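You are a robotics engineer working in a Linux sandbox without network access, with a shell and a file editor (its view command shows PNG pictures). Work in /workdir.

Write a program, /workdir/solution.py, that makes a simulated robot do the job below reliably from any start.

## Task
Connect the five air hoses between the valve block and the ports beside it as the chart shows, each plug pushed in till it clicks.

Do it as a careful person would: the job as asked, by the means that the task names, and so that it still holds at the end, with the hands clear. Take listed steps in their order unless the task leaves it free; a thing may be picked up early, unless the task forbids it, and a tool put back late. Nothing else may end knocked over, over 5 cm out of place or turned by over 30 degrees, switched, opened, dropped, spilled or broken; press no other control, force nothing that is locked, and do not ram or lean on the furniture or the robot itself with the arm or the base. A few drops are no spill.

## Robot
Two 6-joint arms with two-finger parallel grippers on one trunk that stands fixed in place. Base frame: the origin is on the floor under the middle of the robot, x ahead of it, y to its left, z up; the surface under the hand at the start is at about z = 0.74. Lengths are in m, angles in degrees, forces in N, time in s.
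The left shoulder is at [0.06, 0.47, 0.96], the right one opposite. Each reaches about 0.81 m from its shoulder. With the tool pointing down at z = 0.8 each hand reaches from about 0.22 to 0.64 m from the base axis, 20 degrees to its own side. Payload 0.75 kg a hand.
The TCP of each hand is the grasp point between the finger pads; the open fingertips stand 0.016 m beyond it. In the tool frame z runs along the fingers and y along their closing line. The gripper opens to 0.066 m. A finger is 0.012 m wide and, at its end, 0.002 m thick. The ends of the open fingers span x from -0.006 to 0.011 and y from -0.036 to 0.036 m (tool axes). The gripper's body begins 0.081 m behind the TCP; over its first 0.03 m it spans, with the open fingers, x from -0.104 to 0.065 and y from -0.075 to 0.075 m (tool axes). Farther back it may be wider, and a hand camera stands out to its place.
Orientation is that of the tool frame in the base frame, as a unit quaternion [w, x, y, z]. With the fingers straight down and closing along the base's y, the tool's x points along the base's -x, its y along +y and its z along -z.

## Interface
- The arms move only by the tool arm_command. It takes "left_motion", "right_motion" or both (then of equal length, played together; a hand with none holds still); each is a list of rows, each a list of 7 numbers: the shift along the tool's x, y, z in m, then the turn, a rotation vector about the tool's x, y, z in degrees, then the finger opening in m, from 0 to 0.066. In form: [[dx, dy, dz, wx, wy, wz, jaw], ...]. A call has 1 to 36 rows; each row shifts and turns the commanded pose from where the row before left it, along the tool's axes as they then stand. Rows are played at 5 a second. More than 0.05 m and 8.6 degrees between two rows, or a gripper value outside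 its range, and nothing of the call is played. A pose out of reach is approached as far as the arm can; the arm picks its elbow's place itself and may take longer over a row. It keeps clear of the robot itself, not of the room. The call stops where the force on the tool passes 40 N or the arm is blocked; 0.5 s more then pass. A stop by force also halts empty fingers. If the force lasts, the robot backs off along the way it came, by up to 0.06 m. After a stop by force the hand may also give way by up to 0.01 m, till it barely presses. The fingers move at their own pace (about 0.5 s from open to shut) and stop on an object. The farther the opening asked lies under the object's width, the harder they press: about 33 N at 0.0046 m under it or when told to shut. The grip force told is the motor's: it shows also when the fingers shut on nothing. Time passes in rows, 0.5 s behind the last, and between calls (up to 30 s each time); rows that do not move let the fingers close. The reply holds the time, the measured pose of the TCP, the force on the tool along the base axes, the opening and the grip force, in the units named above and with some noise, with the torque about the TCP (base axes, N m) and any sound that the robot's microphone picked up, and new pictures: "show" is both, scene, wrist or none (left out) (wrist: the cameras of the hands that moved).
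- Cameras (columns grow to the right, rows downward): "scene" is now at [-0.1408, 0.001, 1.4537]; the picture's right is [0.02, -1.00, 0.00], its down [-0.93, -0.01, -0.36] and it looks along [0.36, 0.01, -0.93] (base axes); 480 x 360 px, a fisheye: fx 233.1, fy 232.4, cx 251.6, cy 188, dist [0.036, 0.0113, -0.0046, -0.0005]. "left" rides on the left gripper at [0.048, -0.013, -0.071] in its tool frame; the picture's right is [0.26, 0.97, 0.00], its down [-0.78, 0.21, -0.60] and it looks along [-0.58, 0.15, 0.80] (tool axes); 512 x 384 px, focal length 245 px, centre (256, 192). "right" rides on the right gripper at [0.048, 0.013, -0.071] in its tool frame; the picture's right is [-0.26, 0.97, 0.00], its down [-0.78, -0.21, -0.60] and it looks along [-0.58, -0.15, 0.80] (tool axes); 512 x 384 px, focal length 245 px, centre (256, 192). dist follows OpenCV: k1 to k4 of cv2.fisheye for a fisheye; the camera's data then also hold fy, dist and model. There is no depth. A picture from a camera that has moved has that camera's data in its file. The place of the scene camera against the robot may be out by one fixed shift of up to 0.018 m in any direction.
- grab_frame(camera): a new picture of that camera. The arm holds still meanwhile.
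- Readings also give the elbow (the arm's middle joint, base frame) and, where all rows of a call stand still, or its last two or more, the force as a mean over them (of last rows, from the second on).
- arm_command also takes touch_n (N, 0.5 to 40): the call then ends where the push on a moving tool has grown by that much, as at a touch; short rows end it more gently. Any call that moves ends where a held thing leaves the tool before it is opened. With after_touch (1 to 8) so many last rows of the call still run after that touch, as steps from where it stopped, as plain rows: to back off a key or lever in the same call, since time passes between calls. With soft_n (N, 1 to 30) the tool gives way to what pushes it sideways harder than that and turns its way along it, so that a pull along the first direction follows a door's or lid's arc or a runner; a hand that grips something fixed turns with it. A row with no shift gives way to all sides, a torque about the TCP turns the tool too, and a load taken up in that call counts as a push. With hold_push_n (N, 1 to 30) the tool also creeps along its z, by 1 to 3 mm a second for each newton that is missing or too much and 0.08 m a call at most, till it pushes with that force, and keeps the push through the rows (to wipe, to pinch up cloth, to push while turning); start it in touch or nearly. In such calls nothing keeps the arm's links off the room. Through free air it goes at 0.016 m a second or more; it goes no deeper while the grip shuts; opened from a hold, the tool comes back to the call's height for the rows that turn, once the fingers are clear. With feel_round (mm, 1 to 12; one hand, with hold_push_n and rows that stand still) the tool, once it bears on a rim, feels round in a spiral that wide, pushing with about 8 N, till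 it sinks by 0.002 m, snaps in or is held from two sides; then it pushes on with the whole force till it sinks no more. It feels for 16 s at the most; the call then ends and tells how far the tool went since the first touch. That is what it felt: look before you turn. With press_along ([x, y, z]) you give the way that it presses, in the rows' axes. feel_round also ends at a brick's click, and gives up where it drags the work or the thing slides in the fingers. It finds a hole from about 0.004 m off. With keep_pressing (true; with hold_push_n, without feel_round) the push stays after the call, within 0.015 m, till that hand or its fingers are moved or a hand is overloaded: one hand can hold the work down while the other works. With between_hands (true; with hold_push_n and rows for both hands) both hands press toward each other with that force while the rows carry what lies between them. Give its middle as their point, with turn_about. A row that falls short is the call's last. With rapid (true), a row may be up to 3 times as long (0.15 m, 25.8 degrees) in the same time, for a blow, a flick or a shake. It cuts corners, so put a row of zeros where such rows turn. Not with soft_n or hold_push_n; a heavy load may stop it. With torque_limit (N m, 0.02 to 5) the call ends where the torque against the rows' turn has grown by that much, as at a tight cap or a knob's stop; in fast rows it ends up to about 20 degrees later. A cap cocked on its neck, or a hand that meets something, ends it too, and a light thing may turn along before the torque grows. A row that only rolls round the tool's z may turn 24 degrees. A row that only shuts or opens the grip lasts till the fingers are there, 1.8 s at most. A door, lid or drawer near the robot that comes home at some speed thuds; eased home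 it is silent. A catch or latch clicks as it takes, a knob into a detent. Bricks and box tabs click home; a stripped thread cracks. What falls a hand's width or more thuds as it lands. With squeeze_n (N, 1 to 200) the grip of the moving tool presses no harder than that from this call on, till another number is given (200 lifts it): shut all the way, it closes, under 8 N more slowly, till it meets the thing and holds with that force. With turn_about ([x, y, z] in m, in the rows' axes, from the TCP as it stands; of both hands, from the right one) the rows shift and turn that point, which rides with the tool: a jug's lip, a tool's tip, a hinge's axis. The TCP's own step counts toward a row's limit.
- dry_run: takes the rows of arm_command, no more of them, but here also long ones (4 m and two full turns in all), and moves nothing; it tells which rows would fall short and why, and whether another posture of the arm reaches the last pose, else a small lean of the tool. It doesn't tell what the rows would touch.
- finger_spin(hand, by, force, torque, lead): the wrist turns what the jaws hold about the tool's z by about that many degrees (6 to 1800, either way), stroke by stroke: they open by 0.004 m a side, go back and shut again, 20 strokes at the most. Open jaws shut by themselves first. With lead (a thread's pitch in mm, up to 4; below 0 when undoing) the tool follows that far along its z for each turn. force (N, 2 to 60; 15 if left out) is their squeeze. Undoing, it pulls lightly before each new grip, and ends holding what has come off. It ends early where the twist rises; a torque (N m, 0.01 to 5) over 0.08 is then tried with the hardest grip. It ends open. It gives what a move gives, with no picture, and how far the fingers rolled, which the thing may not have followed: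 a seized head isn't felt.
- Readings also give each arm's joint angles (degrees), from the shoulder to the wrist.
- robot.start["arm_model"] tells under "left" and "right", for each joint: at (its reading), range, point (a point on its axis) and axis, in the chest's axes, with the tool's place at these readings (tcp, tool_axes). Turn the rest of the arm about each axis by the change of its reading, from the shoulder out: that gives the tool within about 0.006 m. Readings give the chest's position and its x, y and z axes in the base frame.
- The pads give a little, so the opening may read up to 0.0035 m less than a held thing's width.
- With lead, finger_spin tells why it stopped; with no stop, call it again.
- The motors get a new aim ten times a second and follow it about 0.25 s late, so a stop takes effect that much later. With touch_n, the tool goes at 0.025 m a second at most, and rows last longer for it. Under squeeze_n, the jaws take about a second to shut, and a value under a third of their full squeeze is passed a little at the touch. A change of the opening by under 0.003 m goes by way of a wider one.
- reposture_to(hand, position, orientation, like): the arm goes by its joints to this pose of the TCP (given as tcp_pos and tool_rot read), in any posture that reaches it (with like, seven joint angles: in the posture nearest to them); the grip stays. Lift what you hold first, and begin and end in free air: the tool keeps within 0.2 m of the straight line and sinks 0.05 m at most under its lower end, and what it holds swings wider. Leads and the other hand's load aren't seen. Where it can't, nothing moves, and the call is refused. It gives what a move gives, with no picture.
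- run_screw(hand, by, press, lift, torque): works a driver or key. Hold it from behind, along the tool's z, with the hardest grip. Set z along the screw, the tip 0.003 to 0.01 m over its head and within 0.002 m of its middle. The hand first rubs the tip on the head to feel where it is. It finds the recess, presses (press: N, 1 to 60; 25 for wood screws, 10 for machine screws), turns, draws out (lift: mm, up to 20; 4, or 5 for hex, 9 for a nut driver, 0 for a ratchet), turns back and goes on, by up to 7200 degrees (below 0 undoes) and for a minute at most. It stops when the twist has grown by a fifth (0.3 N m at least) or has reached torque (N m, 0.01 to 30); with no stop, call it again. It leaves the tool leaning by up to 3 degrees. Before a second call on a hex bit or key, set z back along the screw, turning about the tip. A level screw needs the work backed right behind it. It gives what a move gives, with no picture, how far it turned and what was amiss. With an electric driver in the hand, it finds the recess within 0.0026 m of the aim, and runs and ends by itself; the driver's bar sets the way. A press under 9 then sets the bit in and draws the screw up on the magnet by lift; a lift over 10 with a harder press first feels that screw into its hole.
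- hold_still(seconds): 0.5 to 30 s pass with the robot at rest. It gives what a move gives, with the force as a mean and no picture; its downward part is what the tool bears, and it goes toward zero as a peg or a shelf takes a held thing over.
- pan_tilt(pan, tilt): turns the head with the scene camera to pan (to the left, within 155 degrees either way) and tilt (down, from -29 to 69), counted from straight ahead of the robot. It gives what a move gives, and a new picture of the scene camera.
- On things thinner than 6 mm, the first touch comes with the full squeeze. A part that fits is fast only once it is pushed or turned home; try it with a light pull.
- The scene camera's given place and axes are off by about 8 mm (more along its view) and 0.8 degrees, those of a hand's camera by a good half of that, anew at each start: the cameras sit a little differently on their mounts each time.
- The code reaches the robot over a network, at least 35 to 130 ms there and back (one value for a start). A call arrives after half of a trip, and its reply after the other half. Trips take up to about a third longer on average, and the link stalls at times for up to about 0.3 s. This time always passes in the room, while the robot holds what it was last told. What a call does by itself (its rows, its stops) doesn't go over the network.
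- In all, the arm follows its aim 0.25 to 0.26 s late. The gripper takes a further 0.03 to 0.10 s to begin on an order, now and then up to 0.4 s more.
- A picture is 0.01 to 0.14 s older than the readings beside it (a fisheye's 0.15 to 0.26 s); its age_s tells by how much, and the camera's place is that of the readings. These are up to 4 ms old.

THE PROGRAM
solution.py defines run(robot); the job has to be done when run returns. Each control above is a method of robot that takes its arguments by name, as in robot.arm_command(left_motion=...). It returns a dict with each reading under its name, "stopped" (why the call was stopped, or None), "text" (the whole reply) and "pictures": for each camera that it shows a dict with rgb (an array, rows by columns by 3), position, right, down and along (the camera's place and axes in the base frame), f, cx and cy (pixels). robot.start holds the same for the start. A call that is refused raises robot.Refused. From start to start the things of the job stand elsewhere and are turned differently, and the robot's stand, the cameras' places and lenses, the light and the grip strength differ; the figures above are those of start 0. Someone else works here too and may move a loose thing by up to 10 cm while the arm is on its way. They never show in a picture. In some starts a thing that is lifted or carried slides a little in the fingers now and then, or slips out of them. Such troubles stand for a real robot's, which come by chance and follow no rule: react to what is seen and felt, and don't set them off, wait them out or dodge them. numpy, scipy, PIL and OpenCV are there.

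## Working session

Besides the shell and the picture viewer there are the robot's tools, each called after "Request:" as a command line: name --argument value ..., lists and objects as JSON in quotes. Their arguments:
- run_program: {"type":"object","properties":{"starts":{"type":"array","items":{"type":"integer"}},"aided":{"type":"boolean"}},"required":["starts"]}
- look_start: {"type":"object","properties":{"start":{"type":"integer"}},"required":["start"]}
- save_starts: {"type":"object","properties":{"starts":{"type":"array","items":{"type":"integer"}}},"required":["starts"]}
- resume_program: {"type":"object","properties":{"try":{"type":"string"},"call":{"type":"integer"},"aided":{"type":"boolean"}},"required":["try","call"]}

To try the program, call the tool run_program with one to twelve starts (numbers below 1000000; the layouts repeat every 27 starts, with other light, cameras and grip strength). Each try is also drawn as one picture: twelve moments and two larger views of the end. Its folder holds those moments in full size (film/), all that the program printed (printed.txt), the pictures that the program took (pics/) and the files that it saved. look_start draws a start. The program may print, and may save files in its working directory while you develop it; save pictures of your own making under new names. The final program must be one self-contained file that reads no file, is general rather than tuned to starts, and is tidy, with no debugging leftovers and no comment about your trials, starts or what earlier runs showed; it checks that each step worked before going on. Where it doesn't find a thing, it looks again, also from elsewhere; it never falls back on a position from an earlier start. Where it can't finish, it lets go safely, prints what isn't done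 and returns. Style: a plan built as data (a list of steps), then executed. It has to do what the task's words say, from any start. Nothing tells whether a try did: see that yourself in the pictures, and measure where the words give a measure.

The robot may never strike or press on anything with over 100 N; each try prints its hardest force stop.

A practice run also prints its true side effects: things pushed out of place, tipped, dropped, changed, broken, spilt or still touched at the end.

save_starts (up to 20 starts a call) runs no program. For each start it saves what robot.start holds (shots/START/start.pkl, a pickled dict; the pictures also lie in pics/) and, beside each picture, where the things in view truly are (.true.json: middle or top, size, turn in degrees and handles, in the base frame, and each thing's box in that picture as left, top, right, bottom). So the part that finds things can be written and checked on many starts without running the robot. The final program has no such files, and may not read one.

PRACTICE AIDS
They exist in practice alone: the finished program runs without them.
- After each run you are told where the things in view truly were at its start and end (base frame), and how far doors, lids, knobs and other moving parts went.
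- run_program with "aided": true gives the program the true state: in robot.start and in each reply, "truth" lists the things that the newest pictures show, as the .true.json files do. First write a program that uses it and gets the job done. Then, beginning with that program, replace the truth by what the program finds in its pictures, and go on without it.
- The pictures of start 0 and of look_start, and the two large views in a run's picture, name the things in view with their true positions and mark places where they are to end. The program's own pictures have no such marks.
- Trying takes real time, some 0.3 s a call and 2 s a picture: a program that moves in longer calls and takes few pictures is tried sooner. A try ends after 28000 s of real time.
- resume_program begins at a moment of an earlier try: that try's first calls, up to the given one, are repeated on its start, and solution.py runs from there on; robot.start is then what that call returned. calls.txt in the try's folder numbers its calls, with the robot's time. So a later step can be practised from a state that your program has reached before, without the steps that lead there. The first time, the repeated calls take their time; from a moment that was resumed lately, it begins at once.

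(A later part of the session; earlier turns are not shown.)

```bash
cd /workdir && ls -la . src runs && wc -l src/*.py *.py && cat src/a_head.py src/b_view.py
```

```text
.:
total 176
drwxr-xr-x  8 agent agent  4096 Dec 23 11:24 .
drwxr-xr-x 22 root  root   4096 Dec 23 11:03 ..
-rw-r--r--  1 agent agent  2042 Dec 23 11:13 base.py
-rw-r--r--  1 agent agent 44303 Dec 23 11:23 cal.pkl
-rw-r--r--  1 agent agent  1251 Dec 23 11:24 dbg.py
-rw-r--r--  1 agent agent  4307 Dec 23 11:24 exp1.py
-rw-r--r--  1 agent agent  1967 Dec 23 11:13 holes0.py
-rw-r--r--  1 agent agent  2358 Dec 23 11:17 lib.py
-rw-r--r--  1 agent agent   447 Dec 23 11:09 mont.py
drwxr-xr-x  2 agent agent  4096 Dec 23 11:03 pics
drwxr-xr-x 22 agent agent  4096 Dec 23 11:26 runs
drwxr-xr-x 29 agent agent  4096 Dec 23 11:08 shots
-rw-r--r--  1 agent agent   560 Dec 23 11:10 show.py
-rw-r--r--  1 agent agent 38526 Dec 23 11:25 solution.py
drwxr-xr-x  2 agent agent  4096 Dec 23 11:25 src
drwxr-xr-x  3 agent agent  4096 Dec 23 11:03 start0
-rw-r--r--  1 agent agent  1638 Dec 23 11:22 t_cal.py
-rw-r--r--  1 agent agent  1521 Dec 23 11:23 t_cal2.py
-rw-r--r--  1 agent agent  1902 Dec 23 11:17 t_fin.py
-rw-r--r--  1 agent agent   825 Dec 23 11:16 t_kin.py
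-rw-r--r--  1 agent agent  4124 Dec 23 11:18 t_pan.py
-rw-r--r--  1 agent agent  1505 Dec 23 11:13 util.py
drwxr-xr-x  2 agent agent  4096 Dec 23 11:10 v

runs:
total 88
drwxr-xr-x 22 agent agent 4096 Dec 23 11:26 .
drwxr-xr-x  8 agent agent 4096 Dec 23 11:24 ..
drwxr-xr-x  3 agent agent 4096 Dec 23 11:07 002_start1
drwxr-xr-x  4 agent agent 4096 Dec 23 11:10 004_start0
drwxr-xr-x  4 agent agent 4096 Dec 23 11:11 005_start0
drwxr-xr-x  4 agent agent 4096 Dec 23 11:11 005_start1
drwxr-xr-x  4 agent agent 4096 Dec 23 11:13 005_start11
drwxr-xr-x  4 agent agent 4096 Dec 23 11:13 005_start12
drwxr-xr-x  4 agent agent 4096 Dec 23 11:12 005_start14
drwxr-xr-x  4 agent agent 4096 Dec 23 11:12 005_start17
drwxr-xr-x  4 agent agent 4096 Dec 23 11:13 005_start2
drwxr-xr-x  4 agent agent 4096 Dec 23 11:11 005_start24
drwxr-xr-x  4 agent agent 4096 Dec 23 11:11 005_start3
drwxr-xr-x  4 agent agent 4096 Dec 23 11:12 005_start4
drwxr-xr-x  4 agent agent 4096 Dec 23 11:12 005_start5
drwxr-xr-x  4 agent agent 4096 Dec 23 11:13 005_start7
drwxr-xr-x  4 agent agent 4096 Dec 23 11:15 006_start0
drwxr-xr-x  4 agent agent 4096 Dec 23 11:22 007_start1
drwxr-xr-x  4 agent agent 4096 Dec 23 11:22 007_start4
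drwxr-xr-x  4 agent agent 4096 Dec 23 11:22 007_start5
drwxr-xr-x  4 agent agent 4096 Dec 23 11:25 008_start4
drwxr-xr-x  4 agent agent 4096 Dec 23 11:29 009_start4

src:
total 52
drwxr-xr-x 2 agent agent 4096 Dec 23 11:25 .
drwxr-xr-x 8 agent agent 4096 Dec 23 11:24 ..
-rw-r--r-- 1 agent agent 3218 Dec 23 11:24 a_head.py
-rw-r--r-- 1 agent agent 6960 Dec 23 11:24 b_view.py
-rw-r--r-- 1 agent agent 1483 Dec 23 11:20 c_fingers.py
-rw-r--r-- 1 agent agent 5663 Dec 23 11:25 d_panel.py
-rw-r--r-- 1 agent agent 2848 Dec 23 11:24 e_plug.py
-rw-r--r-- 1 agent agent 7145 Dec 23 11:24 f_hand.py
-rw-r--r-- 1 agent agent 1773 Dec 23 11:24 g_cal.py
-rw-r--r-- 1 agent agent 3878 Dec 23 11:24 h_cell.py
   89 src/a_head.py
  139 src/b_view.py
   35 src/c_fingers.py
  114 src/d_panel.py
   54 src/e_plug.py
  152 src/f_hand.py
   33 src/g_cal.py
   73 src/h_cell.py
   36 base.py
   32 dbg.py
   59 exp1.py
   40 holes0.py
   38 lib.py
   11 mont.py
   11 show.py
  780 solution.py
   28 t_cal.py
   22 t_cal2.py
   33 t_fin.py
   17 t_kin.py
   65 t_pan.py
   27 util.py
 1888 total
"""Connects five air hoses between the valve block and the ports beside it."""
import cv2
import numpy as np
from scipy import ndimage as ndi
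from scipy.optimize import least_squares
from scipy.spatial.transform import Rotation

X, Y, Z = np.eye(3)
TABLE = 0.74


# ---------------------------------------------------------------- geometry

def unit(v):
    v = np.asarray(v, float)
    return v / (np.linalg.norm(v, axis=-1, keepdims=True) + 1e-12)


def turn(vector):
    """Rotation matrix of a rotation vector in degrees."""
    return cv2.Rodrigues(np.radians(np.asarray(vector, float)))[0]


def turn_of(matrix):
    """Rotation vector, in degrees, of a rotation matrix."""
    return Rotation.from_matrix(matrix).as_rotvec(degrees=True)


class Pose:
    """A rigid transform; calling it maps points."""

    def __init__(self, p=(0, 0, 0), R=np.eye(3)):
        self.p, self.R = np.array(p, float), np.array(R, float)

    def __call__(self, points):
        return np.asarray(points, float) @ self.R.T + self.p

    def __mul__(self, other):
        return Pose(self(other.p), self.R @ other.R)

    def inv(self):
        return Pose(-self.p @ self.R, self.R.T)

    def shifted(self, by):
        return Pose(self.p + by, self.R)

    def gap_to(self, other):
        """Shift (m) and turn (degrees) that lead to the other pose."""
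        return np.r_[other.p - self.p, turn_of(other.R @ self.R.T)]

    def moved(self, gap):
        return Pose(self.p + gap[:3], turn(gap[3:]) @ self.R)


class Kinematics:
    """One arm's chain of joints, built from the robot's own model."""

    def __init__(self, model, chest):
        self.used = [i for i, axis in enumerate(model["axis"]) if any(axis)]
        self.home = np.array(model["at"])[self.used]
        self.range = np.array(model["range"])[self.used]
        self.points = chest(np.array(model["point"])[self.used])
        self.axes = unit(np.array(model["axis"])[self.used]) @ chest.R.T
        tool_axes = Rotation.from_matrix(np.array(model["tool_axes"]).T).as_matrix()
        self.tool = chest * Pose(model["tcp"], tool_axes)

    def forward(self, q):
        """The tool's pose, and its Jacobian (m and degrees for each degree)."""
        chain, points, axes = Pose(), [], []
        for point, axis, angle in zip(self.points, self.axes, q - self.home):
            points.append(chain(point))
            axes.append(chain.R @ axis)
            R = turn(axis * angle)
            chain = chain * Pose(point - R @ point, R)
        tool = chain * self.tool
        return tool, np.c_[np.radians(np.cross(axes, tool.p - points)), axes].T

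    def solve(self, pose, q):
        """Joint angles near q that reach the pose, or None."""
        weight = np.r_[np.full(3, 200.0), np.ones(3)]
        q = np.array(q, float)
        for _ in range(40):
            tool, jacobian = self.forward(q)
            gap, jacobian = tool.gap_to(pose) * weight, jacobian * weight[:, None]
            if np.abs(gap).max() < 0.005:
                return q
            step = np.linalg.solve(jacobian.T @ jacobian + 1e-3 * np.eye(len(q)), jacobian.T @ gap)
            q = np.clip(q + step * min(1, 25 / np.abs(step).max()), *self.range.T)
        return None


# ---------------------------------------------------------------- pictures

BRIGHT, DARK, ANY = np.full(3, 1 / 3), np.full(3, -1 / 3), np.zeros(3)


class View:
    """A picture with the pose of its camera in the base frame."""

    def __init__(self, picture):
        self.data = picture
        self.rgb = cv2.GaussianBlur(np.asarray(picture["rgb"], np.float32), (0, 0), 0.6)
        axes = np.array([picture["right"], picture["down"], picture["along"]]).T
        self.pose = Pose(picture["position"], Rotation.from_matrix(axes).as_matrix())
        self.focal = np.array([picture["f"], picture.get("fy", picture["f"])])
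        self.centre = np.array([picture["cx"], picture["cy"]]) - 0.5
        self.hidden = np.zeros(self.rgb.shape[:2], np.uint8)

    def project(self, points):
        c = self.pose.inv()(points)
        if "dist" in self.data:
            r = np.hypot(c[..., :1], c[..., 1:2]) + 1e-12
            angle = np.arctan2(r, c[..., 2:])
            bent = angle * np.polyval([*self.data["dist"][::-1], 1], angle ** 2)
            return self.centre + self.focal * c[..., :2] * bent / r
        return self.centre + self.focal * c[..., :2] / np.maximum(c[..., 2:], 1e-3)

    def rays(self, pixels):
        flat = (np.asarray(pixels, float) - self.centre) / self.focal
        return unit(np.concatenate([flat, np.ones_like(flat[..., :1])], -1)) @ self.pose.R.T

    def read(self, pixels, image=None):
        """Interpolated values of the picture, or of an image of its size."""
        image = self.rgb if image is None else image
        grid = np.clip(pixels, -9, 9999).astype(np.float32).reshape(len(pixels), -1, 2)
        values = cv2.remap(image, grid, None, cv2.INTER_LINEAR, borderMode=cv2.BORDER_REPLICATE)
        return values.reshape(pixels.shape[:-1] + image.shape[2:])

    def shows(self, pixels):
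        """Whether pixels lie in the picture and clear of the fingers."""
        size = np.array(self.hidden.shape[::-1])
        inside = ((pixels > 2) & (pixels < size - 3)).all(-1)
        index = np.clip(np.rint(pixels), 0, size - 1).astype(int)
        return inside & (self.hidden[index[..., 1], index[..., 0]] == 0)


def ring_edges(corners, tint):
    """Edges (from, to, tint) round a polygon that runs clockwise in the picture."""
    return [(a, b, tint) for a, b in zip(corners, np.roll(corners, -1, 0))]


def edge_samples(view, pose, edges, spacing=2.5):
    """Points along model edges, with their outward normals in the picture and their tints."""
    a, b, tint = (np.array(column, float) for column in zip(*edges))
    run = view.project(pose(b)) - view.project(pose(a))
    count = np.clip(np.rint(np.linalg.norm(run, axis=1) / spacing), 1, 60).astype(int)
    edge = np.repeat(np.arange(len(a)), count)
    share = np.concatenate([(np.arange(n) + 0.5) / n for n in count])[:, None]
    points = a[edge] + (b - a)[edge] * share
    run = unit(view.project(pose(points + (b - a)[edge] * 0.01)) - view.project(pose(points)))
    return points, np.c_[run[:, 1], -run[:, 0]], tint[edge]


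def edge_peaks(view, pixels, normals, tints, reach):
    """Offsets and strengths of the steps met along each normal.

    A tint weighs the log colour channels: by it the inside has to exceed the outside."""
    offsets = np.arange(-reach - 2.5, reach + 2.6, 0.5)
    line = pixels[:, None] + offsets[None, :, None] * normals[:, None]
    side = (normals[:, ::-1] * [1, -1])[:, None]
    colour = sum(view.read(line + k * side) for k in (-1, 0, 1)) / 3
    slope = np.linalg.norm(colour[:, 6:-2] - colour[:, 2:-6], axis=2)
    log = np.log(colour + 8)
    change = np.einsum("nkc,nc->nk", log[:, :-10] - log[:, 10:], tints)
    gate = np.where(tints.any(1)[:, None], np.clip(change / 0.2, 0, 1), 1)
    before, here, after = slope[:, :-2], slope[:, 1:-1], slope[:, 2:]
    contrast = here / (colour[:, 5:-5].mean(2) + 25)
    strength = gate * contrast ** 2 / (contrast ** 2 + 0.12 ** 2) * ((here >= before) & (here > after))
    shift = 0.25 * (after - before) / np.maximum(2 * here - before - after, 1e-6)
    return offsets[5:-5] + np.clip(shift, -0.25, 0.25), strength


def displaced(pose, state, pivot):
    """The pose after a shift and a turn given in the pivot's axes."""
    return pivot * Pose(state[:3], turn(state[3:6])) * pivot.inv() * pose


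def fit_outline(view, outline, expected, spread, start=None, pivot=None, reaches=(5, 3, 2)):
    """Moves a model till its outline lies on edges of the picture.

    The pose may leave the expected one by about `spread`: three shifts and three turns in the
    axes of `pivot`; a seventh number frees the view's focal length as well.
    Returns the pose and the share of the outline that is met."""
    pivot = pivot or expected
    pose, spread, focal = start or expected, np.array(spread, float), view.focal
    local = pivot.inv() * pose * expected.inv() * pivot
    state = np.r_[local.p, turn_of(local.R), 0][:len(spread)]
    for reach in reaches:
        points, normals, tints = outline(view, pose)
        if len(points) < 8:
            return pose, 0.0
        pixels = view.project(pose(points))
        offsets, strength = edge_peaks(view, pixels, normals, tints, reach)

        def across(state):
            view.focal = focal * (1 + state[6:].sum())
            return ((view.project(displaced(expected, state, pivot)(points)) - pixels) * normals).sum(1)

        slopes = np.array([across(state + step * 0.01) * 100 for step in np.diag(spread)]).T
        for width in np.geomspace(0.6 * reach, 0.7, 6):
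            miss = offsets - across(state)[:, None]
            weight = strength * np.exp(-0.5 * (miss / width) ** 2)
            miss = (weight * miss).sum(1) / (weight.sum(1) + 1e-9)
            met = weight.max(1)
            weighted = slopes.T * met / 1.5
            state += spread * np.linalg.solve(weighted @ slopes + np.eye(len(state)), weighted @ miss - state / spread)
        across(state)
        pose = displaced(expected, state, pivot)
    return pose, float(met.mean())


def shift_scores(view, outline, pose, shifts):
    """For each of many shifts of the model, how much of its outline falls on fitting contrast."""
    points, normals, tints = outline(view, pose)
    if len(points) < 8:
        return np.zeros(len(shifts))
    points, normals, tints = (column[::len(points) // 90 + 1] for column in (points, normals, tints))
    log = np.log(cv2.GaussianBlur(view.rgb, (0, 0), 1.2) + 8)
    pixels = view.project(pose(points) + shifts[:, None])
    step = view.read(pixels - 2 * normals, log) - view.read(pixels + 2 * normals, log)
    contrast = np.where(tints.any(1), (step * tints).sum(2), 0.5 * np.abs(step).mean(2))
    return np.tanh(contrast / 0.4).mean(1)


def lattice(*ranges):
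    """All points of a grid given as (half width, step) along x, y and z."""
    axes = [np.arange(-half, half + step / 2, step) for half, step in ranges]
    return np.stack(np.meshgrid(*axes), -1).reshape(-1, len(axes))
```

```bash
cd /workdir && cat src/c_fingers.py src/d_panel.py src/e_plug.py
```

```text
# ---------------------------------------------------------------- the fingers

# Silhouette of one finger in the tool frame; y counts outward from its pad.
FINGER_EDGE = np.array([[-0.0194, 0.0047, -0.03], [-0.0026, 0.0, 0.0157],
                        [0.0073, 0.0001, 0.016], [0.0070, 0.0021, 0.016], [0.0142, 0.0179, -0.02]])
FINGER_ROOT = np.array([[x, y, z] for x, inner, outer, z in (
    (-0.0194, 0.0047, 0.022, -0.03), (0.0142, 0.0037, 0.018, -0.02), (0.0235, 0.006, 0.027, -0.043),
    (0.0235, 0.007, 0.03, -0.055), (-0.026, 0.008, 0.03, -0.06)) for y in (inner, outer)])


def finger_points(points, opening, side):
    return (points + [0, opening / 2, 0]) * [1, side, 1]


def finger_outline(opening):
    def outline(view, pose):
        edges = []
        for side in (1, -1):
            chain = finger_points(FINGER_EDGE, opening, side)[::side]
            edges += [(a, b, DARK) for a, b in zip(chain, chain[1:])]
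        points, normals, tints = edge_samples(view, pose, edges)
        seen = view.shows(view.project(pose(points)))
        return points[seen], normals[seen], tints[seen]
    return outline


def finger_mask(view, tool, opening):
    mask = np.zeros_like(view.hidden)
    for side in (1, -1):
        for part in (FINGER_EDGE, FINGER_ROOT):
            pixels = np.clip(view.project(tool(finger_points(part, opening, side))), -2e4, 2e4)
            cv2.fillConvexPoly(mask, cv2.convexHull(np.rint(pixels).astype(np.int32)), 1)
    return mask


# ---------------------------------------------------------------- the row of ports
# Its frame sits in the mouth of the middle valve: x into the block, y to the left, z up.

PORT_NAMES = ["FOLD", "BACK", "1", "2", "3", "4", "5", "SUCK", "BLOW", "EJECT"]
PORT_Y = np.array([0.2716, 0.179, 0.092, 0.046, 0.0, -0.046, -0.092, -0.1789, -0.2455, -0.3123])
DIM = np.array([0.00422, 0.01185, 0.0167, 0.0316, 0.00833, 0.01876, 0.036, -0.03915, 0.02023, 0.1171, 0.02006])
PORT_HEIGHT = 0.04
BRASS = np.array([0.7, 0.2, -0.9])


def port_place(name):
    return Y * PORT_Y[PORT_NAMES.index(name)]


def face_polygon(y, radius, corners):
    angle = np.arange(corners) * 2 * np.pi / corners
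    return np.c_[0 * angle, y - radius * np.sin(angle), radius * np.cos(angle)]


def face_rectangle(y, half, low, high):
    return np.array([[0, y + half, high], [0, y - half, high], [0, y - half, low], [0, y + half, low]])


def panel_outline(taken=()):
    """Edges of the faces, labels and free ports."""
    def outline(view, pose):
        HOLE, NUT, LOW, HIGH, DIGIT, WORD, TOP, FOOT, CAP, VALVE, POST = DIM
        edges = ring_edges(face_rectangle(0, VALVE, FOOT, TOP), ANY)
        for name, y in zip(PORT_NAMES, PORT_Y):
            edges += ring_edges(face_rectangle(y, DIGIT if name.isdigit() else WORD, LOW, HIGH), BRIGHT)
            if not name.isdigit():
                edges += ring_edges(face_rectangle(y, CAP if y > 0 else POST, FOOT, 0.012), ANY)[1:]
            if name not in taken:
                edges += ring_edges(face_polygon(y, HOLE, 16), DARK)
                if name != "BLOW":
                    edges += ring_edges(face_polygon(y, NUT, 6), BRASS)
        points, normals, tints = edge_samples(view, pose, edges)
        seen = view.shows(view.project(pose(points))) & (view.pose.inv()(pose(points))[:, 2] > 0.03)
        return points[seen], normals[seen], tints[seen]
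    return outline


def find_holes(view, panel, low, high):
    """Pixels of dark holes ringed with brass, within a (y, z) window of the faces."""
    step = 0.001
    z, y = np.mgrid[low[1]:high[1]:step, low[0]:high[0]:step]
    pixels = view.project(panel(np.dstack([0 * y, y, z])))
    face = np.log(cv2.GaussianBlur(view.read(pixels), (0, 0), 1.3) + 8)
    seen = view.shows(pixels)
    shifts = np.rint(face_polygon(0, 0.0086, 12)[:, :0:-1] / step).astype(int)
    ring = np.array([np.roll(face, -shift, (0, 1)) for shift in shifts])
    counts = np.array([np.roll(seen, -shift, (0, 1)) for shift in shifts])
    darker = np.clip((ring[..., 0] - face[..., 0]) / 0.9, -1, 1.3)
    warmer = np.clip((ring - face) @ BRASS / 0.3, -1, 1.3)
    total = np.maximum(counts.sum(0), 7)
    score = np.minimum((darker * counts).sum(0), (warmer * counts).sum(0) * 1.3) / total * seen
    score += 0.1 * (darker * counts).sum(0) / total
    peaks = np.argwhere((score == ndi.maximum_filter(score, 15)) & (score > 0.6))
    peaks = sorted(peaks, key=lambda at: -score[tuple(at)])[:14]
    return np.array([pixels[tuple(at)] for at in peaks]).reshape(-1, 2)


def fit_points(view, points, pixels, expected, spread, pivot):
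    """The likeliest pose that puts points on pixels, and how unlikely it is."""
    spread, state = np.array(spread, float), np.zeros(6)

    def moved(state):
        return pivot * Pose(state[:3] * spread[:3], turn(state[3:] * spread[3:])) * pivot.inv() * expected

    def miss(state):
        return (pixels - view.project(moved(state)(points))).ravel() / 2.5

    for _ in range(3):
        slopes = np.array([(miss(state) - miss(state + step)) * 100 for step in np.eye(6) / 100])
        state += np.linalg.solve(slopes @ slopes.T + np.eye(6), slopes @ miss(state) - state)
    return moved(state), state @ state + miss(state) @ miss(state)


def face_agreement(view, panel):
    """How well the faces under the ports show their colours: blue, grey, black, brass, grey."""
    pixels = view.project(panel(np.c_[0 * PORT_Y, PORT_Y, 0 * PORT_Y - 0.018]))
    colour = np.log(view.read(pixels) + 8)
    warmth = colour[:, 0] - colour[:, 2]
    kind = np.where(warmth < -0.5, -1, np.where(warmth > 0.65, 1, 0))
    wanted = np.array([-1, -1, 0, 0, 0, 0, 0, 0, 1, 0])
    return (np.where(kind == wanted, 0.3, -1.0) * view.shows(pixels)).sum()


def search_panel(view, expected, spread, pivot):
    """The row of ports in a wide view, when its place is known only roughly; or None."""
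    holes = find_holes(view, expected, (-0.42, -0.06), (0.40, 0.06))
    ports = np.outer(PORT_Y, Y)
    guess = view.project(expected(ports))
    best, best_score = None, 2.5
    for hole in holes:
        for first in np.flatnonzero(np.linalg.norm(guess - hole, axis=1) < 150):
            pose = fit_points(view, ports[[first]], hole[None], expected, spread, pivot)[0]
            pairs, cost = {first: hole}, 0.0
            for port in np.argsort(np.abs(PORT_Y - PORT_Y[first]))[1:]:
                gaps = np.linalg.norm(holes - view.project(pose(ports[port])), axis=1)
                if gaps.min() < 22:
                    trial = {**pairs, port: holes[gaps.argmin()]}
                    found = fit_points(view, ports[list(trial)], np.array(list(trial.values())), expected, spread, pivot)
                    if len(pairs) == 1 or found[1] < cost + 12:
                        pairs, (pose, cost) = trial, found
            score = len(pairs) + face_agreement(view, pose) - cost / 12
            if len(pairs) >= 3 and score > best_score:
                best, best_score = pose, score
    if best is None:
        return None
    pose, met = fit_outline(view, panel_outline(), expected, spread, best, pivot, (6, 4, 3, 2))
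    return pose if met > 0.4 else None


# ---------------------------------------------------------------- plugs
# A plug's frame sits in the middle of its coloured body: x toward the nose, z out of a flat.

TINTS = {"white": np.array([0.1, 0.3, 0.6]), "blue": np.array([-0.9, 0.1, 0.8]), "red": np.array([1.0, -0.8, -0.2]),
         "yellow": np.array([0.45, 0.65, -1.0]), "green": np.array([-0.7, 1.0, -0.3])}
# Profiles as (x, radius); the body has eight flats, its radius is that of their corners.
PROFILE = np.array([[-0.0130, 0.0070], [-0.0110, 0.00866], [0.0120, 0.00866], [0.0130, 0.0078],
                    [-0.0230, 0.0037], [-0.0160, 0.0057], [-0.0130, 0.0057],
                    [0.0130, 0.0037], [0.0255, 0.0037], [0.0270, 0.0027]])
BODY, TAIL, NOSE = PROFILE[:4], PROFILE[4:7], PROFILE[7:]


def lathe(profile, corners):
    angle = (np.arange(corners) + 0.5) * 2 * np.pi / corners
    return np.array([[x, r * np.cos(a), r * np.sin(a)] for x, r in profile for a in angle])


def hull_of(view, pose, points):
    """Those points that make the silhouette of a convex body, clockwise in the picture."""
    pixels = view.project(pose(points)).astype(np.float32)
    return points[cv2.convexHull(pixels, returnPoints=False)[:, 0]]


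def plug_outline(colour, held=False):
    def outline(view, pose):
        eye, tint = pose.inv()(view.pose.p), TINTS[colour]
        hulls = [hull_of(view, pose, lathe(*part)) for part in ((BODY, 8), (TAIL, 20), (NOSE, 16))]
        shapes = [view.project(pose(hull)).astype(np.float32) for hull in hulls]
        nearness = [0, 1 if eye[0] < BODY[0, 0] else -1, 1 if eye[0] > BODY[-1, 0] else -1]
        parts = []
        for part, hull in enumerate(hulls):
            points, normals, tints = edge_samples(view, pose, ring_edges(hull, ANY if part else tint), 2)
            pixels = view.project(pose(points))
            depth = np.array([[cv2.pointPolygonTest(shape, tuple(pixel), True) for pixel in pixels] for shape in shapes])
            seen = view.shows(pixels) | (held & (points[:, 1] * np.sign(eye[1]) < 0.005))
            for other in range(3):
                if nearness[other] > nearness[part]:
                    seen &= depth[other] < -1
            if part and colour != "white":
                tints[depth[0] > 0] = -tint
            parts.append((points[seen], normals[seen], tints[seen]))
        return [np.concatenate(column) for column in zip(*parts)]
    return outline


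def hide(view, pose, points, margin=2):
    """Marks the silhouette of a convex body as hiding what lies behind it."""
    points = points[view.pose.inv()(pose(points))[:, 2] > 0.002]
    if len(points) > 2:
        shape = np.rint(np.clip(view.project(pose(hull_of(view, pose, points))), -2e4, 2e4)).astype(np.int32)
        cv2.fillConvexPoly(view.hidden, shape, 1)
        cv2.polylines(view.hidden, [shape], True, 1, 2 * margin)
```

```bash
cd /workdir && cat src/f_hand.py src/g_cal.py src/h_cell.py
```

```text
# ---------------------------------------------------------------- a hand

WIDE = 0.066
FINGERS_DOWN = np.diag([-1.0, 1.0, -1.0])
# Spread of an arm's faults: six joint zeros, the wrist's sag, the tool's and the shoulder's place.
FAULT_SPREAD = np.r_[1, 1, 1, 3, 3, 3, 8, np.full(3, 0.002), np.full(3, 0.002)]


class Stuck(Exception):
    """A step could not be done as planned."""


def attitude(yaw=0.0, pitch=0.0, lean=0.0):
    """Tool axes: the fingers point down and `pitch` toward the heading `yaw`, leaning about that heading."""
    return turn(Z * yaw) @ turn(X * lean) @ turn(Y * -pitch) @ FINGERS_DOWN


class Hand:
    """An arm with its gripper and camera. Poses are true ones: readings corrected by the known faults."""

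    def __init__(self, robot, name):
        start = robot.start
        self.robot, self.name, self.side = robot, name, 1 if name == "left" else -1
        self.arm = Kinematics(start["arm_model"][name], Pose(start["chest position"]))
        self.faults = np.zeros(len(FAULT_SPREAD))
        self.q = self.arm.home
        self.note(start)
        self.aim, self.aim_q, self.jaw = self.read, self.q, WIDE
        view = View(start["pictures"][name])
        self.mount, self.focal = self.read.inv() * view.pose, view.focal
        self.balance = np.ones(3)
        self.drag, self.lags = np.zeros(6), [[] for _ in range(6)]

    def note(self, reply):
        w, x, y, z = reply[f"{self.name}_tool_rot"]
        self.read = Pose(reply[f"{self.name}_tcp_pos"], Rotation.from_quat([x, y, z, w]).as_matrix())
        joints = np.array(reply[f"{self.name}_joint angles"])[self.arm.used]
        finer = self.arm.solve(self.read, joints)
        self.q = joints if finer is None else finer
        self.force = np.array(reply[f"{self.name}_contact_force"])
        self.opening = reply[f"{self.name}_opening"]
        self.reply = reply

    def joint_faults(self, q):
        tool, jacobian = self.arm.forward(q)
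        lever = np.degrees(jacobian[2]) + np.cross(jacobian[3:].T, tool.R @ Z * -0.12)[:, 2]
        return self.faults[:6] + self.faults[6] * lever * [0, 0, 0, 1, 1, 0]

    def pose_at(self, q):
        return Pose(self.faults[10:]) * self.arm.forward(q + self.joint_faults(q))[0] * Pose(self.faults[7:10])

    @property
    def pose(self):
        return self.pose_at(self.q)

    def joints_for(self, pose, near=None):
        """Joint readings at which the tool truly has this pose, or None."""
        q = self.arm.solve(Pose(-self.faults[10:]) * pose * Pose(-self.faults[7:10]), self.q if near is None else near)
        return None if q is None else q - self.joint_faults(q - self.faults[:6])

    def ease(self, pose):
        """Degrees by which a pose keeps clear of a stretched arm, a straight wrist and the joints' ends."""
        heading = np.degrees(np.arctan2(-pose.R[0, 1], pose.R[1, 1]))
        near = self.arm.home - np.r_[np.zeros(5), heading * -self.arm.axes[5, 2]]
        q = self.joints_for(pose, near)
        if q is None:
            return -1.0
        return min(q[2] - 16, q[4] - 8, (q - self.arm.range[:, 0]).min() - 3, (self.arm.range[:, 1] - q).min() - 3)

    def play(self, aims, rest=0, **options):
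        """Sends a series of aims (in the robot's own reckoning) as rows."""
        rows = []
        for aim in aims:
            gap = self.aim.gap_to(aim)
            count = int(max(np.linalg.norm(gap[:3]) / 0.048, np.linalg.norm(gap[3:]) / 8.4)) + 1
            for _ in range(count):
                after = self.aim.moved(gap / count)
                step, self.aim = self.aim.inv() * after, after
                rows.append([*step.p.tolist(), *turn_of(step.R).tolist(), self.jaw])
        rows += [[0.0] * 6 + [self.jaw]] * rest
        for first in range(0, len(rows), 36):
            last = first + 36 >= len(rows)
            self.note(self.robot.arm_command(**{f"{self.name}_motion": rows[first:first + 36]}, **(options if last else {})))
            if self.reply["stopped"]:
                self.aim, self.aim_q, self.drag = self.read, self.q, np.zeros(6)
                raise Stuck(f"the {self.name} arm was stopped: {self.reply['stopped']}")

    def lag(self):
        """How far each joint stays behind its aim for friction."""
        return np.array([np.clip(np.median(seen[-25:]), 0, 1.5) if seen else 0.0 for seen in self.lags])

    def go(self, *poses, jaw=None, pace=1.0, look=False):
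        """Moves along straight lines through the poses."""
        self.jaw = self.jaw if jaw is None else float(jaw)
        here, path = self.pose, [self.q]
        for pose in poses:
            gap = here.gap_to(pose)
            count = int(max(np.linalg.norm(gap[:3]) / 0.035, np.linalg.norm(gap[3:]) / 7) / pace) + 1
            for k in range(1, count + 1):
                q = self.joints_for(here.moved(gap * k / count), path[-1])
                if q is None:
                    raise Stuck(f"the {self.name} arm cannot reach {np.round(pose.p, 3)}")
                path.append(q)
            here = pose
        aims, drag = [], self.drag
        for before, q in zip(path, path[1:]):
            drag = np.clip(drag + (q - before) / 0.15, -1, 1)
            self.aim_q = q + 0.8 * self.lag() * drag
            aims.append(self.arm.forward(self.aim_q)[0])
        self.drag = drag
        self.play(aims, rest=2 if look else 0, show="wrist" if look else "none")
        for joint in np.flatnonzero(np.abs(path[-1] - path[-2]) > 0.25):
            self.lags[joint].append((self.aim_q - self.q)[joint] * drag[joint])
        return self.view() if look else None

    def nudge(self, pose):
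        """A small move that builds on how far each joint now stands from its aim."""
        q = self.joints_for(pose)
        if q is None:
            raise Stuck(f"the {self.name} arm cannot reach {np.round(pose.p, 3)}")
        drag = np.clip(self.drag + (q - self.q) / 0.15, -1, 1)
        self.aim_q = self.aim_q + 0.85 * (q - self.q) + 0.6 * self.lag() * (drag - self.drag)
        self.drag = drag
        self.play([self.arm.forward(self.aim_q)[0]])

    def settle(self, pose, within=0.0008, tries=6, point=(0, 0, 0.01), counts=(1, 1, 1)):
        """Nudges till a point of the tool is where the pose wants it."""
        for _ in range(tries):
            if np.linalg.norm((pose(point) - self.pose(point)) * counts) < within:
                break
            self.nudge(pose)

    def grip(self, jaw, **options):
        self.jaw = float(jaw)
        self.play([], rest=4, **options)

    def view(self, fresh=False):
        """The hand camera's picture, with the fingers masked."""
        if fresh:
            self.play([], rest=1, show="wrist")
        view = View(self.reply["pictures"][self.name])
        view.q, view.opening = self.q, self.opening
        return self.place(view)

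    def place(self, view):
        """Gives a view the camera's pose and lens as they are now known."""
        view.tool = self.pose_at(view.q)
        view.pose, view.focal = view.tool * self.mount, self.focal
        view.hidden = cv2.dilate(finger_mask(view, view.tool, view.opening), np.ones((5, 5), np.uint8))
        return view


# ---------------------------------------------------------------- calibration

def find_mount(hand, views):
    """Where the camera truly sits on the gripper, from the outline of the fingers."""
    stated, shifts = hand.mount, lattice(*[(0.012, 0.001)] * 3)
    scores = -0.002 * ((shifts / 0.004) ** 2).sum(1)
    for view in views:
        view.pose, view.focal, view.hidden = stated, hand.focal, np.zeros_like(view.hidden)
        scores += shift_scores(view, finger_outline(view.opening), Pose(), shifts)
    start = Pose(shifts[scores.argmax()])
    fits = [fit_outline(view, finger_outline(view.opening), Pose(), [0.004] * 3 + [0.5] * 3, start, stated, (6, 4, 2))
            for view in views]
    gaps = [Pose().gap_to(pose) for pose, met in fits if met > 0.85 * max(met for _, met in fits)]
    hand.mount = Pose().moved(np.median(gaps, 0)).inv() * stated


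def fit_faults(hands, sightings, panel):
    """Finds the arms' faults and the row's place from sightings (hand, joints, tool in the row's frame)."""
    def unpack(values):
        for hand, faults in zip(hands, values[4:].reshape(2, -1)):
            hand.faults = faults * FAULT_SPREAD
        return Pose(panel.p + values[:3] * 0.01, turn(Z * values[3]))

    def misses(values):
        row = unpack(values)
        gaps = np.array([hand.pose_at(q).gap_to(row * tool) for hand, q, tool in sightings]) / ([0.0015] * 3 + [0.4] * 3)
        gaps /= (1 + (gaps ** 2).mean(1, keepdims=True) / 4) ** 0.35
        return np.r_[gaps.ravel(), values[4:], values[3] / 2, (row.p[2] - TABLE - PORT_HEIGHT) / 0.003]

    first = np.r_[np.zeros(3), turn_of(panel.R)[2], np.concatenate([hand.faults / FAULT_SPREAD for hand in hands])]
    return unpack(least_squares(misses, first, max_nfev=15, x_scale=10.0).x)


# ---------------------------------------------------------------- the job

# Looks at the ports for calibration: (y aimed at, yaw, pitch, lean, distance), for the left hand.
CALIBRATION_LOOKS = [(0.06, -5, 35, -15, 0.19), (0.10, 35, 20, 0, 0.22), (0.18, 25, 5, 15, 0.21),
                     (0.16, -5, 15, -18, 0.20), (0.12, -40, 25, 0, 0.22), (0.02, -35, 5, 12, 0.22),
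                     (0.08, 0, 25, 0, 0.16)]


class Job:
    def __init__(self, robot):
        self.hands = [Hand(robot, "left"), Hand(robot, "right")]
        self.panel, self.sightings = None, []
        self.taken = {}

    def rest_pose(self, hand):
        return Pose([0.30, 0.33 * hand.side, 0.98], attitude())

    def park(self, hand):
        here = hand.pose
        hand.go(self.rest_pose(hand), jaw=WIDE)

    def find_panel(self):
        """Finds the row of ports roughly, from as many places as it takes."""
        for hand in sorted(self.hands, key=lambda hand: -hand.pose.p[1] * hand.side):
            views = [hand.go(Pose(self.rest_pose(hand).p + 0.05 * X, attitude(0, 20)), jaw=jaw, look=True)
                     for jaw in (WIDE, 0.04, 0.018)]
            hand.finger_views = views
            find_mount(hand, views)
        for y, x in ((0.08, 0.37), (0.2, 0.35), (0.0, 0.41), (0.12, 0.31)):
            for hand in self.hands:
                view = hand.go(Pose([x, y * hand.side, TABLE + 0.13], attitude(-10 * hand.side, 42)), jaw=WIDE, look=True)
                for ahead in (0.15, 0.20, 0.11, 0.26):
                    expected = Pose([x + ahead, 0, TABLE + PORT_HEIGHT])
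                    seen = search_panel(view, expected, [0.04, 0.12, 0.012, 4, 4, 5], Pose(view.tool.p))
                    if seen:
                        self.sightings.append((hand, view.q, seen.inv() * view.tool))
                        self.panel = fit_faults(self.hands, self.sightings, Pose(seen.p))
                        return
                self.park(hand)
        raise Stuck("the row of ports was not found")

    def calibrate(self, hand):
        """Learns the lens, the camera's seat and the arm's faults from several looks at the ports."""
        looks = []
        for y, yaw, pitch, lean, distance in CALIBRATION_LOOKS:
            R = self.panel.R @ attitude(yaw * hand.side, pitch, lean * hand.side)
            poses = (Pose(self.panel([0, (y + more) * hand.side, 0]) - R @ (unit([-0.36, 0, 0.93]) * distance + [0.048, 0, -0.071]), R)
                     for more in np.arange(0, 0.2, 0.03))
            pose = next((pose for pose in poses if hand.ease(pose) > 12), None)
            if pose is None:
                continue
            view = hand.go(pose, jaw=WIDE, look=True)
            seen = search_panel(view, self.panel, [0.015] * 3 + [4] * 3, Pose(view.tool.p))
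            if seen:
                looks.append((view, view.pose.inv() * seen))
                self.sightings.append((hand, view.q, seen.inv() * view.tool))
                self.panel = fit_faults(self.hands, self.sightings, self.panel)
        self.park(hand)
        if len(looks) < 3:
            raise Stuck(f"the {hand.name} camera saw the ports too seldom")
        spread = [0.02] * 3 + [5] * 3
        for view, seen in looks:
            fit_outline(view, panel_outline(), view.pose * seen, spread + [0.04], pivot=view.pose, reaches=(3, 3, 2))
        hand.focal = np.median([view.focal for view, _ in looks], 0)
        find_mount(hand, hand.finger_views)
        self.sightings = [sighting for sighting in self.sightings if sighting[0] is not hand]
        for view, seen in looks:
            hand.place(view)
            seen = fit_outline(view, panel_outline(), view.pose * seen, spread, pivot=view.pose, reaches=(7, 5, 3, 2))[0]
            self.sightings.append((hand, view.q, seen.inv() * view.tool))
        self.panel = fit_faults(self.hands, self.sightings, self.panel)
```

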